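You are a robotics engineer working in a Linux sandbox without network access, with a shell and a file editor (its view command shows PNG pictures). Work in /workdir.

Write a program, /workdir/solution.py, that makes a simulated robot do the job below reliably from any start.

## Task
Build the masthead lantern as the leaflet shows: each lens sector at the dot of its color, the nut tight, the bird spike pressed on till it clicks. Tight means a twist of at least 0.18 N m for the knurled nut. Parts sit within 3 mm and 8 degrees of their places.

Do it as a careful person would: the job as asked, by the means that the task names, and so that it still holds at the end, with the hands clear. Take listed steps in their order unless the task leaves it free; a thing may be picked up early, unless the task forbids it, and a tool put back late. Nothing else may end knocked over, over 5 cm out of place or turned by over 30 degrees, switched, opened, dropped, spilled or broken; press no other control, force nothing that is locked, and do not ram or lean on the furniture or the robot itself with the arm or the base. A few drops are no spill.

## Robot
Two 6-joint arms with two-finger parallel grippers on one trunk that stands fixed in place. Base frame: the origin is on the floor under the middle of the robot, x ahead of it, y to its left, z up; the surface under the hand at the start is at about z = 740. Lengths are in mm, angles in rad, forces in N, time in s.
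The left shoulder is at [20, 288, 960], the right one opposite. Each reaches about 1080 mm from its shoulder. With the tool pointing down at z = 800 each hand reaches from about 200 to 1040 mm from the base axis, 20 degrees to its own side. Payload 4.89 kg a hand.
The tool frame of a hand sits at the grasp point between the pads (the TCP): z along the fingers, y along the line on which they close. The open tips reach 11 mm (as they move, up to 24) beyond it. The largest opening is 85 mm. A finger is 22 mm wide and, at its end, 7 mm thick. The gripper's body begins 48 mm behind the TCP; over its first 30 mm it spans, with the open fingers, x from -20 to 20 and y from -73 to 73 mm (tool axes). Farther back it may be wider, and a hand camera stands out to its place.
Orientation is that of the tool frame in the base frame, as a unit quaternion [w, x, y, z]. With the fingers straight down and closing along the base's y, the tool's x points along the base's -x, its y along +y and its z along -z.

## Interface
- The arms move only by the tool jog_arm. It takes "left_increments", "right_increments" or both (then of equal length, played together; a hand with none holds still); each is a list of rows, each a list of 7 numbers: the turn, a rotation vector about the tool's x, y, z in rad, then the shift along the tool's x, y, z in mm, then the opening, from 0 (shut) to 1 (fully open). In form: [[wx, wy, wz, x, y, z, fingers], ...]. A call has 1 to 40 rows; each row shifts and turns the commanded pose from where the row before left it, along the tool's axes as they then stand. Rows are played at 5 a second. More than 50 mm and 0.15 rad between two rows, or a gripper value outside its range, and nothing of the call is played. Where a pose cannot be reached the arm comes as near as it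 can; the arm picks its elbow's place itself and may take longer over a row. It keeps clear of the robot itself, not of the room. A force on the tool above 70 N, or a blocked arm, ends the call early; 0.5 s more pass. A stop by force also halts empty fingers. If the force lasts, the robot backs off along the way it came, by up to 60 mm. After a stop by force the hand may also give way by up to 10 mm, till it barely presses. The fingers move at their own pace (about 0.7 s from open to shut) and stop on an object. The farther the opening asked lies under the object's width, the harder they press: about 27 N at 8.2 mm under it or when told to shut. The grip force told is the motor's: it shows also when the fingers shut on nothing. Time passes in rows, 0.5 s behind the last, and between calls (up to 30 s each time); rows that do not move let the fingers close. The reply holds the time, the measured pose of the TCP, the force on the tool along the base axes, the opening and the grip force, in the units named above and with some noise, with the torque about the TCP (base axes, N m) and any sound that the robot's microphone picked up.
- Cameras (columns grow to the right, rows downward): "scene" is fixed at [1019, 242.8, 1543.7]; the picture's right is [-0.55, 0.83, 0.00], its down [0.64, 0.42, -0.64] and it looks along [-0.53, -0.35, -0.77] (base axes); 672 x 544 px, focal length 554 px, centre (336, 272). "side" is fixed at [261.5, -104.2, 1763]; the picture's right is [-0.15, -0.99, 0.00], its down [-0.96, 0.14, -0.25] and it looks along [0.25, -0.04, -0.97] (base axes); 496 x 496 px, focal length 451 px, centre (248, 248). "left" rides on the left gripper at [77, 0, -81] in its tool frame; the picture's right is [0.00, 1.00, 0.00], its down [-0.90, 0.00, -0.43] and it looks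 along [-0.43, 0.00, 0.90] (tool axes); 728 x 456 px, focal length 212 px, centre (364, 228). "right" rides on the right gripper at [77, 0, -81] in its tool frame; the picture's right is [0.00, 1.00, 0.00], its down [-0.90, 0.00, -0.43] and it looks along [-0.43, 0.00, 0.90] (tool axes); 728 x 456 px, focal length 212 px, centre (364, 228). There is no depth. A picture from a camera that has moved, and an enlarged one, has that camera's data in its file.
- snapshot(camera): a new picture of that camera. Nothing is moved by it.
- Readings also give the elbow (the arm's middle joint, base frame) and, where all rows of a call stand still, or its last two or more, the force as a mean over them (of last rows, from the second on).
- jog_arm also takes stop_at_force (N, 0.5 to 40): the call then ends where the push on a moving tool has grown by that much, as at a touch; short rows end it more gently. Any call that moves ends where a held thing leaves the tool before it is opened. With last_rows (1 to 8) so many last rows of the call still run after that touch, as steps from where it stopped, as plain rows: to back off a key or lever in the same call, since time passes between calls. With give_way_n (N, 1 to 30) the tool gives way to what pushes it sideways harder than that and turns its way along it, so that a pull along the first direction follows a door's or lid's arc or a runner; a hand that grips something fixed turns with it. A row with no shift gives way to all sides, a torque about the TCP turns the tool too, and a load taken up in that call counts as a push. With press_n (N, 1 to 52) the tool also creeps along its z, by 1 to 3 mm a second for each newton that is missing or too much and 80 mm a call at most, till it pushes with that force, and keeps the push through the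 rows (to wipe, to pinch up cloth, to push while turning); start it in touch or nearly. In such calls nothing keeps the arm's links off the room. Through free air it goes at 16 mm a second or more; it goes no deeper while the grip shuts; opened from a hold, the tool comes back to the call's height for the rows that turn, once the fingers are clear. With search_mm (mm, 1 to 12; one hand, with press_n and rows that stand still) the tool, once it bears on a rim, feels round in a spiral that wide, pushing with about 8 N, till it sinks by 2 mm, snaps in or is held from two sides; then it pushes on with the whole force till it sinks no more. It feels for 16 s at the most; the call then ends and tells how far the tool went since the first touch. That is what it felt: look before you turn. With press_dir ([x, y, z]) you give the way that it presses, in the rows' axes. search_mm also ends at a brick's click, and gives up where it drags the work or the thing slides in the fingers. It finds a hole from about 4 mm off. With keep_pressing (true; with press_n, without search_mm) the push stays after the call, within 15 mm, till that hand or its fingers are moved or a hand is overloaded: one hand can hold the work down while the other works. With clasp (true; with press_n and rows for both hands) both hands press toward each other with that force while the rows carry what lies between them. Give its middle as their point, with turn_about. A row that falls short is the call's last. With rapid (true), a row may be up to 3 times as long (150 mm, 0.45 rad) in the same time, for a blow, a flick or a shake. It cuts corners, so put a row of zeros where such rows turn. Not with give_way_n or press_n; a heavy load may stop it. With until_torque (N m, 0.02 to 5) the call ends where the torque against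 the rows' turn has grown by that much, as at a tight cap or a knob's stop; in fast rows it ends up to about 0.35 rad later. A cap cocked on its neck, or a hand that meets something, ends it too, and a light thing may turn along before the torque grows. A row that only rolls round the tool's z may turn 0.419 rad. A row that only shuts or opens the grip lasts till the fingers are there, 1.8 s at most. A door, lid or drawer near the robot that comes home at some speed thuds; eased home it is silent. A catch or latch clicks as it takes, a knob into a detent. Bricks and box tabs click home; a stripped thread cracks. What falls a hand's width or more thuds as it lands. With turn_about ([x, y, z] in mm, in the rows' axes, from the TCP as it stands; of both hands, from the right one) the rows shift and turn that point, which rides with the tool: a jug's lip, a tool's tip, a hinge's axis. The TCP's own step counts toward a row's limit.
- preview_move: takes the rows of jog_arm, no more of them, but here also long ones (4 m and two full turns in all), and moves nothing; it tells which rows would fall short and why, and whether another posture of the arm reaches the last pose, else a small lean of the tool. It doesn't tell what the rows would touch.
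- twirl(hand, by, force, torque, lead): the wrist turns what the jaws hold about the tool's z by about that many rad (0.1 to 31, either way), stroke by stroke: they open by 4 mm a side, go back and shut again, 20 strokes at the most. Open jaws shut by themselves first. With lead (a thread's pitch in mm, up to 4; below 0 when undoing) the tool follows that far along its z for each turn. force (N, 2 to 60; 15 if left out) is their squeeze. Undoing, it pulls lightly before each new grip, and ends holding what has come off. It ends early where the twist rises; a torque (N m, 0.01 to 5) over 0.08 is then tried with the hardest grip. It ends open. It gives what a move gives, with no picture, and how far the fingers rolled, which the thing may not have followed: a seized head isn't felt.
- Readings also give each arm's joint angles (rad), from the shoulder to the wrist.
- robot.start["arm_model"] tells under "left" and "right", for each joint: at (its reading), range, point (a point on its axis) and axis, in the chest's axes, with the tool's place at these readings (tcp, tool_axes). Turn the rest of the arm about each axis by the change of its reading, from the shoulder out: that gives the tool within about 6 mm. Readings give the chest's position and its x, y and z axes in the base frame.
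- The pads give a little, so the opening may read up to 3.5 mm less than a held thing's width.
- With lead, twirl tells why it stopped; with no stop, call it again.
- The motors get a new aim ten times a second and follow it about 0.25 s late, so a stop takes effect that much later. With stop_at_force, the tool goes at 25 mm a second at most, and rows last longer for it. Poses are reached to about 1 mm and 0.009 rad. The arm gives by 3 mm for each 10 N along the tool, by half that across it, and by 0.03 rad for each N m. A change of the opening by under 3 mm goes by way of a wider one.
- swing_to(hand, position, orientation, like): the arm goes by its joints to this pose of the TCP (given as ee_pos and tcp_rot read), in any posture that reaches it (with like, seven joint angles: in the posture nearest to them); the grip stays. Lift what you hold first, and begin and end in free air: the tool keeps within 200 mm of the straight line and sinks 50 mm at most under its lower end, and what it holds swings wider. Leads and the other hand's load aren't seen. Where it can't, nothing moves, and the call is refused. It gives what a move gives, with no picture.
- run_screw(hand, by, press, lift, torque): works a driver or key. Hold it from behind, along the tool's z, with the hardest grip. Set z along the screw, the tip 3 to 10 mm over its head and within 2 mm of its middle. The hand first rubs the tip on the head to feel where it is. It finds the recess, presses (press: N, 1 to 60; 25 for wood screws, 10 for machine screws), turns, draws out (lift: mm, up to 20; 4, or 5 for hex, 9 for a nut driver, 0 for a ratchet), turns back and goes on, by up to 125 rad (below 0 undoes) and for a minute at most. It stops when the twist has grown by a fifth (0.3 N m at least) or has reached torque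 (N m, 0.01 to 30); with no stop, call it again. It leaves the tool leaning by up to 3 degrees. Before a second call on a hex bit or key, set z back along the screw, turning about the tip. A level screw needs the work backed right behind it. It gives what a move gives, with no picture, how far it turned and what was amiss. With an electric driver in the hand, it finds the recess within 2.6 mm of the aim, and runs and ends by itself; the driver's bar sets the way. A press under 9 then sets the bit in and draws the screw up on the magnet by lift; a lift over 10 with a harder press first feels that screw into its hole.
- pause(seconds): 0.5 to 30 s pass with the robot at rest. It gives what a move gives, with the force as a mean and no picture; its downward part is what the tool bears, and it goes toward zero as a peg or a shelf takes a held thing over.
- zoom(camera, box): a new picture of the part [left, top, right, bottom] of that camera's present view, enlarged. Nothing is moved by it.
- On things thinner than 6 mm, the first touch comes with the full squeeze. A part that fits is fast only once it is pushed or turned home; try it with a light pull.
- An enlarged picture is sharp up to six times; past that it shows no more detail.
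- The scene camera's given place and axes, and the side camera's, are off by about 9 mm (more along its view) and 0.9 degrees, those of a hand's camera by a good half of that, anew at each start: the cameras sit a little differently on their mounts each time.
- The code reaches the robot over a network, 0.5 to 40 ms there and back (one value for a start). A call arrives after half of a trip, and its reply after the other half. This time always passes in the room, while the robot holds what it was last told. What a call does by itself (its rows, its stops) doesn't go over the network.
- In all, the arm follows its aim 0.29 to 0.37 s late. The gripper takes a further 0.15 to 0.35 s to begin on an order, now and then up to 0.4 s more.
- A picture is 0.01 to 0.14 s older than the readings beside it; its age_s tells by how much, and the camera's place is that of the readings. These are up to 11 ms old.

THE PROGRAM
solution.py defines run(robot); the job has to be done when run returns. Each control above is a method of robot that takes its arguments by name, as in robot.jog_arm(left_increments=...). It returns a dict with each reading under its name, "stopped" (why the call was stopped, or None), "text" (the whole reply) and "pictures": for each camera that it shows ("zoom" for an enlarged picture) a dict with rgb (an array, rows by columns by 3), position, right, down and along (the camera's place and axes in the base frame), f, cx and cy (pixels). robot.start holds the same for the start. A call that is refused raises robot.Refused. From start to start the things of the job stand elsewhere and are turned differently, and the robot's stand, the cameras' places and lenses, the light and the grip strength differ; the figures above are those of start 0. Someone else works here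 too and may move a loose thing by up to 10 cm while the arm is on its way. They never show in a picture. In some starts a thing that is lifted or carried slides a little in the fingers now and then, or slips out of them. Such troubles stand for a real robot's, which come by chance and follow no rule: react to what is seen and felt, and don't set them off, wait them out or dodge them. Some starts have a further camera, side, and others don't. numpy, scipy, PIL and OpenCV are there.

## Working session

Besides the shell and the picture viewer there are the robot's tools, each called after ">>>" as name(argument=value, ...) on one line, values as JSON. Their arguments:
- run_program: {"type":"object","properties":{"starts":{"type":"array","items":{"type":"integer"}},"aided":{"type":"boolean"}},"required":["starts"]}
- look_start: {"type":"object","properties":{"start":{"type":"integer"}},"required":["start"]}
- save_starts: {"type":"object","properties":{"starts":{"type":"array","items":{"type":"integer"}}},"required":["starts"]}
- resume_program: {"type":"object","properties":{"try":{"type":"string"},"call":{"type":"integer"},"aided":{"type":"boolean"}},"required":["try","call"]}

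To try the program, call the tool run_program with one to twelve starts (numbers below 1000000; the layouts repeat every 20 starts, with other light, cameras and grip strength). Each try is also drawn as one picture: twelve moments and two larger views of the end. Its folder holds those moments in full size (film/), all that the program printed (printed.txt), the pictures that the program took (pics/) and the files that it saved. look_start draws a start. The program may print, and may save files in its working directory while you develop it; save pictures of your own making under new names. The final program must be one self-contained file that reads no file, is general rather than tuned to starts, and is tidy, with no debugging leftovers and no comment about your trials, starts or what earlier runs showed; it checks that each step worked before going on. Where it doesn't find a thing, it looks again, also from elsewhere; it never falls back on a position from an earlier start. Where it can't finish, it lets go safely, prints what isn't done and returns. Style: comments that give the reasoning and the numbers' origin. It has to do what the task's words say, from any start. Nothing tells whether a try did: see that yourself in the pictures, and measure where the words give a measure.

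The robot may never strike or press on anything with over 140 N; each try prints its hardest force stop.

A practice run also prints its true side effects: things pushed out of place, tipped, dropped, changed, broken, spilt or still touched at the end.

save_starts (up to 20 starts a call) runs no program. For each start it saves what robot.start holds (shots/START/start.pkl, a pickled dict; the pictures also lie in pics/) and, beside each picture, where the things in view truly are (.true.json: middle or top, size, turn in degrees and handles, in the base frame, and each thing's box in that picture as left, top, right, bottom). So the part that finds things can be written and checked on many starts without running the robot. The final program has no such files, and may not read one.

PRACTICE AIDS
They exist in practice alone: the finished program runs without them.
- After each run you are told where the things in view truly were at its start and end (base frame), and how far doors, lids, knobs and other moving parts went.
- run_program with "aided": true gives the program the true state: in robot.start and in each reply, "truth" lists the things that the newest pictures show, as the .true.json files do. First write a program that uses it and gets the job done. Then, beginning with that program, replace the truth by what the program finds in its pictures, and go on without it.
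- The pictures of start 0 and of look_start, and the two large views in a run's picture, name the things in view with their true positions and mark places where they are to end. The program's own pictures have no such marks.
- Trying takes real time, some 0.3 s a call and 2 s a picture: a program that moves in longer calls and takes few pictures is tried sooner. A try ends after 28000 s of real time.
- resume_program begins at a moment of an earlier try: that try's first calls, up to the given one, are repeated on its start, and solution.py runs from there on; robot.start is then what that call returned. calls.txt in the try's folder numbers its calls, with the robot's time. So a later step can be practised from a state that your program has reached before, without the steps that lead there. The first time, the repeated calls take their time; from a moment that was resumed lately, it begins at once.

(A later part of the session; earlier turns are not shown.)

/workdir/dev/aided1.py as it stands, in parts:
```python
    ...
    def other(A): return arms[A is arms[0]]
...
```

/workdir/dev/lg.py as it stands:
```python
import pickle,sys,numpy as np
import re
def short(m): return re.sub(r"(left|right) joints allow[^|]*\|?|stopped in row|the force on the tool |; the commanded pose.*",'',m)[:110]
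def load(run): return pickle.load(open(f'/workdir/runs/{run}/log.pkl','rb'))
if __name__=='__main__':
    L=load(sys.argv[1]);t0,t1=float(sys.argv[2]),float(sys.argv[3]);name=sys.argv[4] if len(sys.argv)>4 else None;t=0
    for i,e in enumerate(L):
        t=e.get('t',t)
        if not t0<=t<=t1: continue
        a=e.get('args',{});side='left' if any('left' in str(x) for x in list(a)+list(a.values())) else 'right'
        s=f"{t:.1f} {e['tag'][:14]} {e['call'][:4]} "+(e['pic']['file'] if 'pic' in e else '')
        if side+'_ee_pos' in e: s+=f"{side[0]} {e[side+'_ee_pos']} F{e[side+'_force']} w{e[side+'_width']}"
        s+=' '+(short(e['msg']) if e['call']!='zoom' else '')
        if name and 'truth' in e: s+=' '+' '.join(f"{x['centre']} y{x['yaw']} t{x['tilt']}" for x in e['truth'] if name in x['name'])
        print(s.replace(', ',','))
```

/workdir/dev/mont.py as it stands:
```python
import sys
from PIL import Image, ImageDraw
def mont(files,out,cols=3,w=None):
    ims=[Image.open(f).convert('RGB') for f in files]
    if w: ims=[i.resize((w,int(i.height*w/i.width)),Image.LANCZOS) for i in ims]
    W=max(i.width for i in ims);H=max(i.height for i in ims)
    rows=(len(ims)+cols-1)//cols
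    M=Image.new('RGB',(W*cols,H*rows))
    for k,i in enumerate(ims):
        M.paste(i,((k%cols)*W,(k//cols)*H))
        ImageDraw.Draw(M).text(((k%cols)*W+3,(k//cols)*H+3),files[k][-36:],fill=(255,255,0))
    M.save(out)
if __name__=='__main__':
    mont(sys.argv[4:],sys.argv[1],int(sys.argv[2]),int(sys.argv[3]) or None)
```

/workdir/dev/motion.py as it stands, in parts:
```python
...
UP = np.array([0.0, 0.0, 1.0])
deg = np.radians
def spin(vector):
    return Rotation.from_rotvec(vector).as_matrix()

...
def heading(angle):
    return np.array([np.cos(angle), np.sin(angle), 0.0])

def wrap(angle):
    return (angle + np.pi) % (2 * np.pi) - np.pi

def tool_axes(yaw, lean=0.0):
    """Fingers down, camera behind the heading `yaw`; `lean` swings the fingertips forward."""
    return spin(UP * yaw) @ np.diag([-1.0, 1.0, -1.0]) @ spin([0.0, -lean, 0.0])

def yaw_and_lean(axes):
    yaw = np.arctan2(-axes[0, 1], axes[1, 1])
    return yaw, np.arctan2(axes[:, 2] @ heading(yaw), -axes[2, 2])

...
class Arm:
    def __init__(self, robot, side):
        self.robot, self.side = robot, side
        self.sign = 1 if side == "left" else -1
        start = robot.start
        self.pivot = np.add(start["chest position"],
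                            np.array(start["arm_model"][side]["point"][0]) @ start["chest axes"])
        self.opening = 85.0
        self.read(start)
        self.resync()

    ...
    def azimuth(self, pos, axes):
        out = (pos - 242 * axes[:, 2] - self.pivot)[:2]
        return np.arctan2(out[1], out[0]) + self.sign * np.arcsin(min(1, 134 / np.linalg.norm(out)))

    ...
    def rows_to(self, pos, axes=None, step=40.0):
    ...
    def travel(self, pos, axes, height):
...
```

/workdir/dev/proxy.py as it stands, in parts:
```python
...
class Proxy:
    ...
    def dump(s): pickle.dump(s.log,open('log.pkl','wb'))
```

View /workdir/v/a.png

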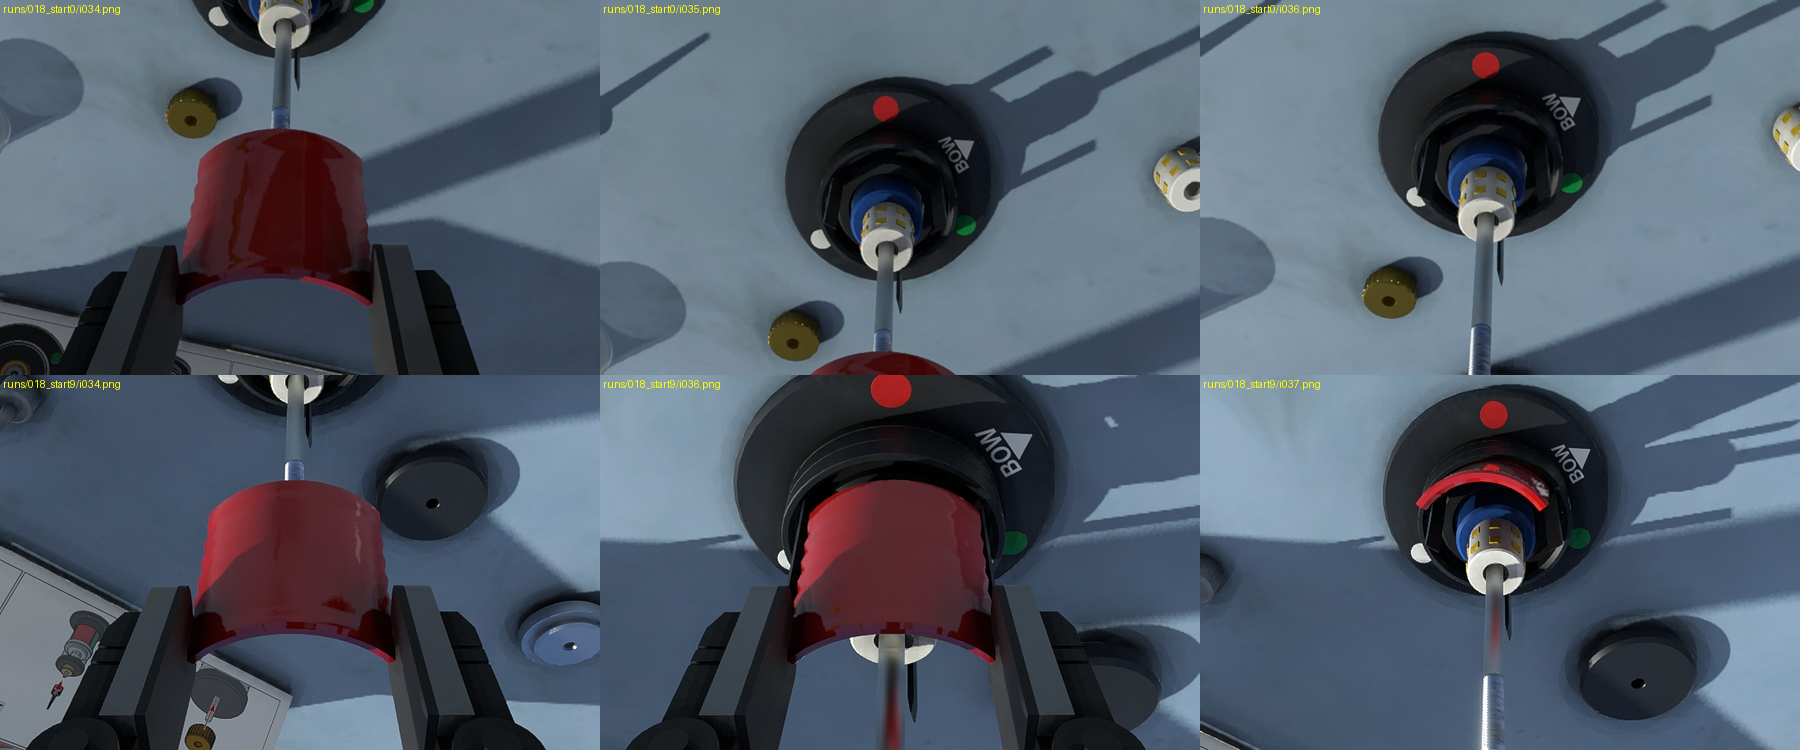

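```bash
cd /workdir; python - <<'E'
import sys; sys.path.insert(0,'dev')
from lg import *
from motion import *
np.set_printoptions(precision=1,suppress=True)
for run in ['016_start1','016_start2']+[f'018_start{s}' for s in (0,3,4,5,6,7,8,9,10,11,12,13)]:
    L=load(run);ref=None
    for e in L:
        if e['tag'].startswith('gripped') and e['call']=='zoom':
            side=e['side'];name=e['tag'].split()[1].rstrip('12');ref=None;w0=e['width'];pos,ax=e['pos'],e['axes'];first=True
            if w0<5: continue
        elif ref is not None and side+'_ee_pos' in e:
            w,x,y,z=e[side+'_tcp_rot'];ax=Rotation.from_quat([x,y,z,w]).as_matrix();pos=np.array(e[side+'_ee_pos']);first=False
            if abs(e[side+'_width']-w0)>3: ref=None;continue
        else: continue
        T=[t for t in e['truth'] if name in t['name']]
        if not T: continue
        t=min(T,key=lambda t:np.linalg.norm(t['centre']-pos));rel=np.r_[ax.T@(t['centre']-pos),np.degrees(wrap(deg(t['yaw'])-yaw_and_lean(ax)[0])),t['tilt']]
        if first: ref=rel;t0=None;continue
        d=rel-ref;d[3]=(d[3]+180)%360-180
        if np.linalg.norm(d[:3])>1.7 or abs(d[3])>3 or d[4]>1:
            print(run[4:],e['t'],e['tag'],d,w0,e[side+'_width']);ref=None
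for s in (3,4,7):
    for e in load(f'018_start{s}'):
        if e['call']=='twirl': 
            h=e['args']['hand'];print(s,e['t'],e[h+'_ee_pos'],e[h+'_torque'],e[h+'_width'],e['msg'][:70],[(x['foot_top_z'],x['yaw']) for x in e['truth'] if 'nut' in x['name']])
E
cat > solution.py <<'E'
import sys; sys.path.insert(0,'/workdir/dev')
from motion import *
def run(robot):
    A=Arm(robot,'right');L=Arm(robot,'left');f=open('o.txt','w')
    L.travel(np.array([400,580,1040.]),tool_axes(0),1000);A.travel(np.array([450,-200,1000.]),tool_axes(0),1000)
    def ok(p,ax):
        a=A.aim_pos,A.aim_axes
        rows=A.rows_to(np.array([*p[:2],950]),ax,step=100)+A.rows_to(p,ax,step=100);A.aim_pos,A.aim_axes=a
        t=robot.preview_move(right_increments=rows[:40])['text'];print(p,t,file=f)
        return '.' if 'every row' in t else 'B' if 'body' in t else 'O' if 'other arm' in t else 'S' if 'itself' in t else 'J'
    for az in (0,45):
        for d in (210,240,270,300,330):
            p=A.pivot+heading(deg(az))*d;p[2]=765;a=A.azimuth(p,tool_axes(0))
            print(az,d,''.join(ok(p,tool_axes(a+deg(y))) for y in(-160,-90,0,90,160)),end=' | ')
    for x in (180,240,300):
        print('\n',x,''.join(ok(np.array([x,y,765.]),tool_axes(0)) for y in range(-100,401,100)),end=' ')
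    for x in (280,340):
      for y in (-100,0,150):
        b=np.array([x,y,760.]);a=A.azimuth(b,tool_axes(0))
        print('hold',x,y,''.join(ok(b-heading(a+deg(t))*25,tool_axes(a+deg(t),deg(45))) for t in(-60,-30,0,30,60)),end=' | ')
E
```

```text
start1 185.4 carry white [ 0.1  0.9  0.8 10.5  1. ] 46.8 45.7
start1 242.1 carry core2 [ 0.1 -0.3  0.3  6.   0. ] 19.0 18.7
start1 276.7 place anchor [-0.2 -0.8  0.9 -1.   2. ] 51.5 51.4
start1 331.2 place hood [-0.1  0.3 -0.4  0.   2. ] 57.7 57.7
start1 355.3 place nut [ 0.6 -0.3  0.4  1.4  2. ] 26.1 26.1
start0 129.3 place red [ -0.2   0.7   1.3 -11.5   1. ] 41.3 40.2
start0 154.1 carry green [ 0.  -0.9  0.2 12.2  1. ] 41.3 40.6
start3 291.8 place core2 [ -0.4   0.2  -0.5 -14.    0. ] 19.8 19.2
start4 106.2 place core1 [ 0.4  0.1 -0.7 -2.   3. ] 19.6 19.6
start5 103.2 place core1 [ 0.3  0.2  0.2 -3.   2. ] 19.2 18.8
start5 266.2 place core2 [ 0.  -0.4  0.1  2.   4. ] 18.9 18.9
start7 81.4 place driver [-0.4 -0.7 -1.   0.   2. ] 30.0 29.4
start12 428.2 place nut [ 0.1 -0.  -0.8  3.1  0. ] 25.8 25.2
3 475.7 [569.9, 155.1, 882.0] [0.02, 0.03, 0.0] 38.7 fingers rolled: 18.326 | strokes: 7 [([854.0, 865.0], 52.0)]
3 541.9 [570.0, 155.0, 879.4] [0.01, 0.01, 0.0] 38.4 fingers rolled: 15.708 | strokes: 6 [([851.0, 862.0], -122.0)]
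3 579.0 [570.1, 154.5, 878.7] [0.0, 0.04, -0.01] 37.8 fingers rolled: 4.398 | strokes: 4 | stopped: the twist at the wrist r [([850.0, 861.0], -59.0)]
4 485.7 [346.7, 11.9, 883.8] [0.01, -0.03, 0.01] 39.7 fingers rolled: 18.326 | strokes: 7 [([854.0, 865.0], 13.0)]
4 548.2 [347.2, 11.6, 881.5] [-0.04, -0.02, 0.02] 38.4 fingers rolled: 15.708 | strokes: 6 [([851.0, 862.0], -172.0)]
4 588.5 [347.2, 12.5, 885.6] [-0.01, -0.08, 0.01] 5.4 fingers rolled: 4.451 | strokes: 3 | stopped: the grip shut on nothing [([850.0, 861.0], -112.0)]
7 456.1 [483.2, -178.7, 884.3] [0.02, 0.03, 0.01] 38.4 fingers rolled: 18.326 | strokes: 7 [([854.0, 865.0], 152.0)]
7 519.9 [482.8, -179.3, 882.8] [-0.01, -0.02, 0.01] 38.4 fingers rolled: 15.708 | strokes: 6 [([851.0, 862.0], -30.0)]
7 551.5 [482.6, -179.4, 886.6] [-0.05, -0.06, 0.0] 5.5 fingers rolled: 3.142 | strokes: 2 | stopped: the grip shut on nothing [([851.0, 862.0], -88.0)]
```

>>> run_program(starts=[9], aided=true)

```text
start 9: the program ran to its end; ended at 9 s after 100 calls; force stops 0; side effects: none; picture: runs/019_start9/film.png
truly, at the start (base frame, mm): lantern base middle [538.0, -13.0, 807.0], turned -105.0 degrees; red lens sector middle [405.0, 169.0, 762.0], turned 107.0 degrees; green lens sector middle [371.0, -224.0, 762.0], turned 85.0 degrees; white lens sector middle [449.0, -248.0, 762.0], turned -139.0 degrees; driver module middle [659.0, -2.0, 751.0], turned -69.0 degrees; lamp core middle [459.0, 88.0, 751.0], turned 125.0 degrees; lamp core middle [387.0, 60.0, 751.0], turned -5.0 degrees; middle deck middle [582.0, 255.0, 749.0], turned -121.0 degrees; anchor light lens middle [458.0, -159.0, 756.0], turned -155.0 degrees; lantern hood middle [562.0, 102.0, 747.0], turned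 -10.0 degrees; knurled nut middle [537.0, -123.0, 746.0], turned -49.0 degrees; bird spike middle [650.0, -90.0, 766.0], turned -78.0 degrees; leaflet middle [848.0, -41.0, 873.0], turned -92.0 degrees
truly, at the end (base frame, mm): lantern base middle [538.0, -13.0, 807.0], turned -105.0 degrees; red lens sector middle [405.0, 169.0, 762.0], turned 107.0 degrees; green lens sector middle [371.0, -224.0, 762.0], turned 85.0 degrees; white lens sector middle [449.0, -248.0, 762.0], turned -139.0 degrees; driver module middle [659.0, -2.0, 751.0], turned -69.0 degrees; lamp core middle [459.0, 88.0, 751.0], turned 125.0 degrees; lamp core middle [387.0, 60.0, 751.0], turned -5.0 degrees; middle deck middle [582.0, 255.0, 749.0], turned -121.0 degrees; anchor light lens middle [458.0, -159.0, 756.0], turned -155.0 degrees; lantern hood middle [562.0, 102.0, 747.0], turned -10.0 degrees; knurled nut middle [537.0, -123.0, 746.0], turned -49.0 degrees; bird spike middle [650.0, -90.0, 766.0], turned -78.0 degrees
0 210 BBBBB | 0 240 BBBBB | 0 270 BBBBB | 0 300 ..... | 0 330 ..... | 45 210 BBBBB | 45 240 BBBBB | 45 270 BBBBB | 45 300 ..... | 45 330 ..... | 
 180 ...OOO 
 240 ....OO 
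 300 ....OO hold 280 -100 BBBBB | hold 280 0 BBB.. | hold 280 150 BB... | hold 340 -100 ..BB. | hold 340 0 ..... | hold 340 150 ..... |
```

```bash
cd /workdir; grep -v "every row" runs/019_start9/o.txt | head -4 | cut -c1-400; grep "every row" runs/019_start9/o.txt | head -1
```

```text
[ 270.1 -419.9  765. ] right hand would fall short: row 28, 29 (row 28: the arm would meet the robot's body; short by 6.0 mm and 0.0 rad; another posture of the arm reaches the last pose)
[ 270.1 -419.9  765. ] right hand would fall short: row 19, 20 (row 19: the arm would meet the robot's body; short by 82.0 mm and 0.0 rad; another posture of the arm reaches the last pose)
[ 270.1 -419.9  765. ] right hand would fall short: row 7, 8 (row 7: the arm would meet the robot's body; short by 64.0 mm and 0.0 rad; no clear posture reaches the last pose from here; it does with the tool turned by [-0.017, 0.262, 0.0] rad about the base axes)
[ 270.1 -419.9  765. ] right hand would fall short: row 8, 9 (row 8: the arm would meet the robot's body; short by 82.0 mm and 0.0 rad; another posture of the arm reaches the last pose)
[ 360.1 -419.9  765. ] every row is in reach
```

```bash
cd /workdir; python dev/mont.py v/a.png 4 480 runs/018_start8/i00[1-9].png runs/018_start8/i01[0-2].png runs/018_start{3,5,6,13}/i0{05,11}.png
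```

```text
(no output)
```

View /workdir/v/a.png

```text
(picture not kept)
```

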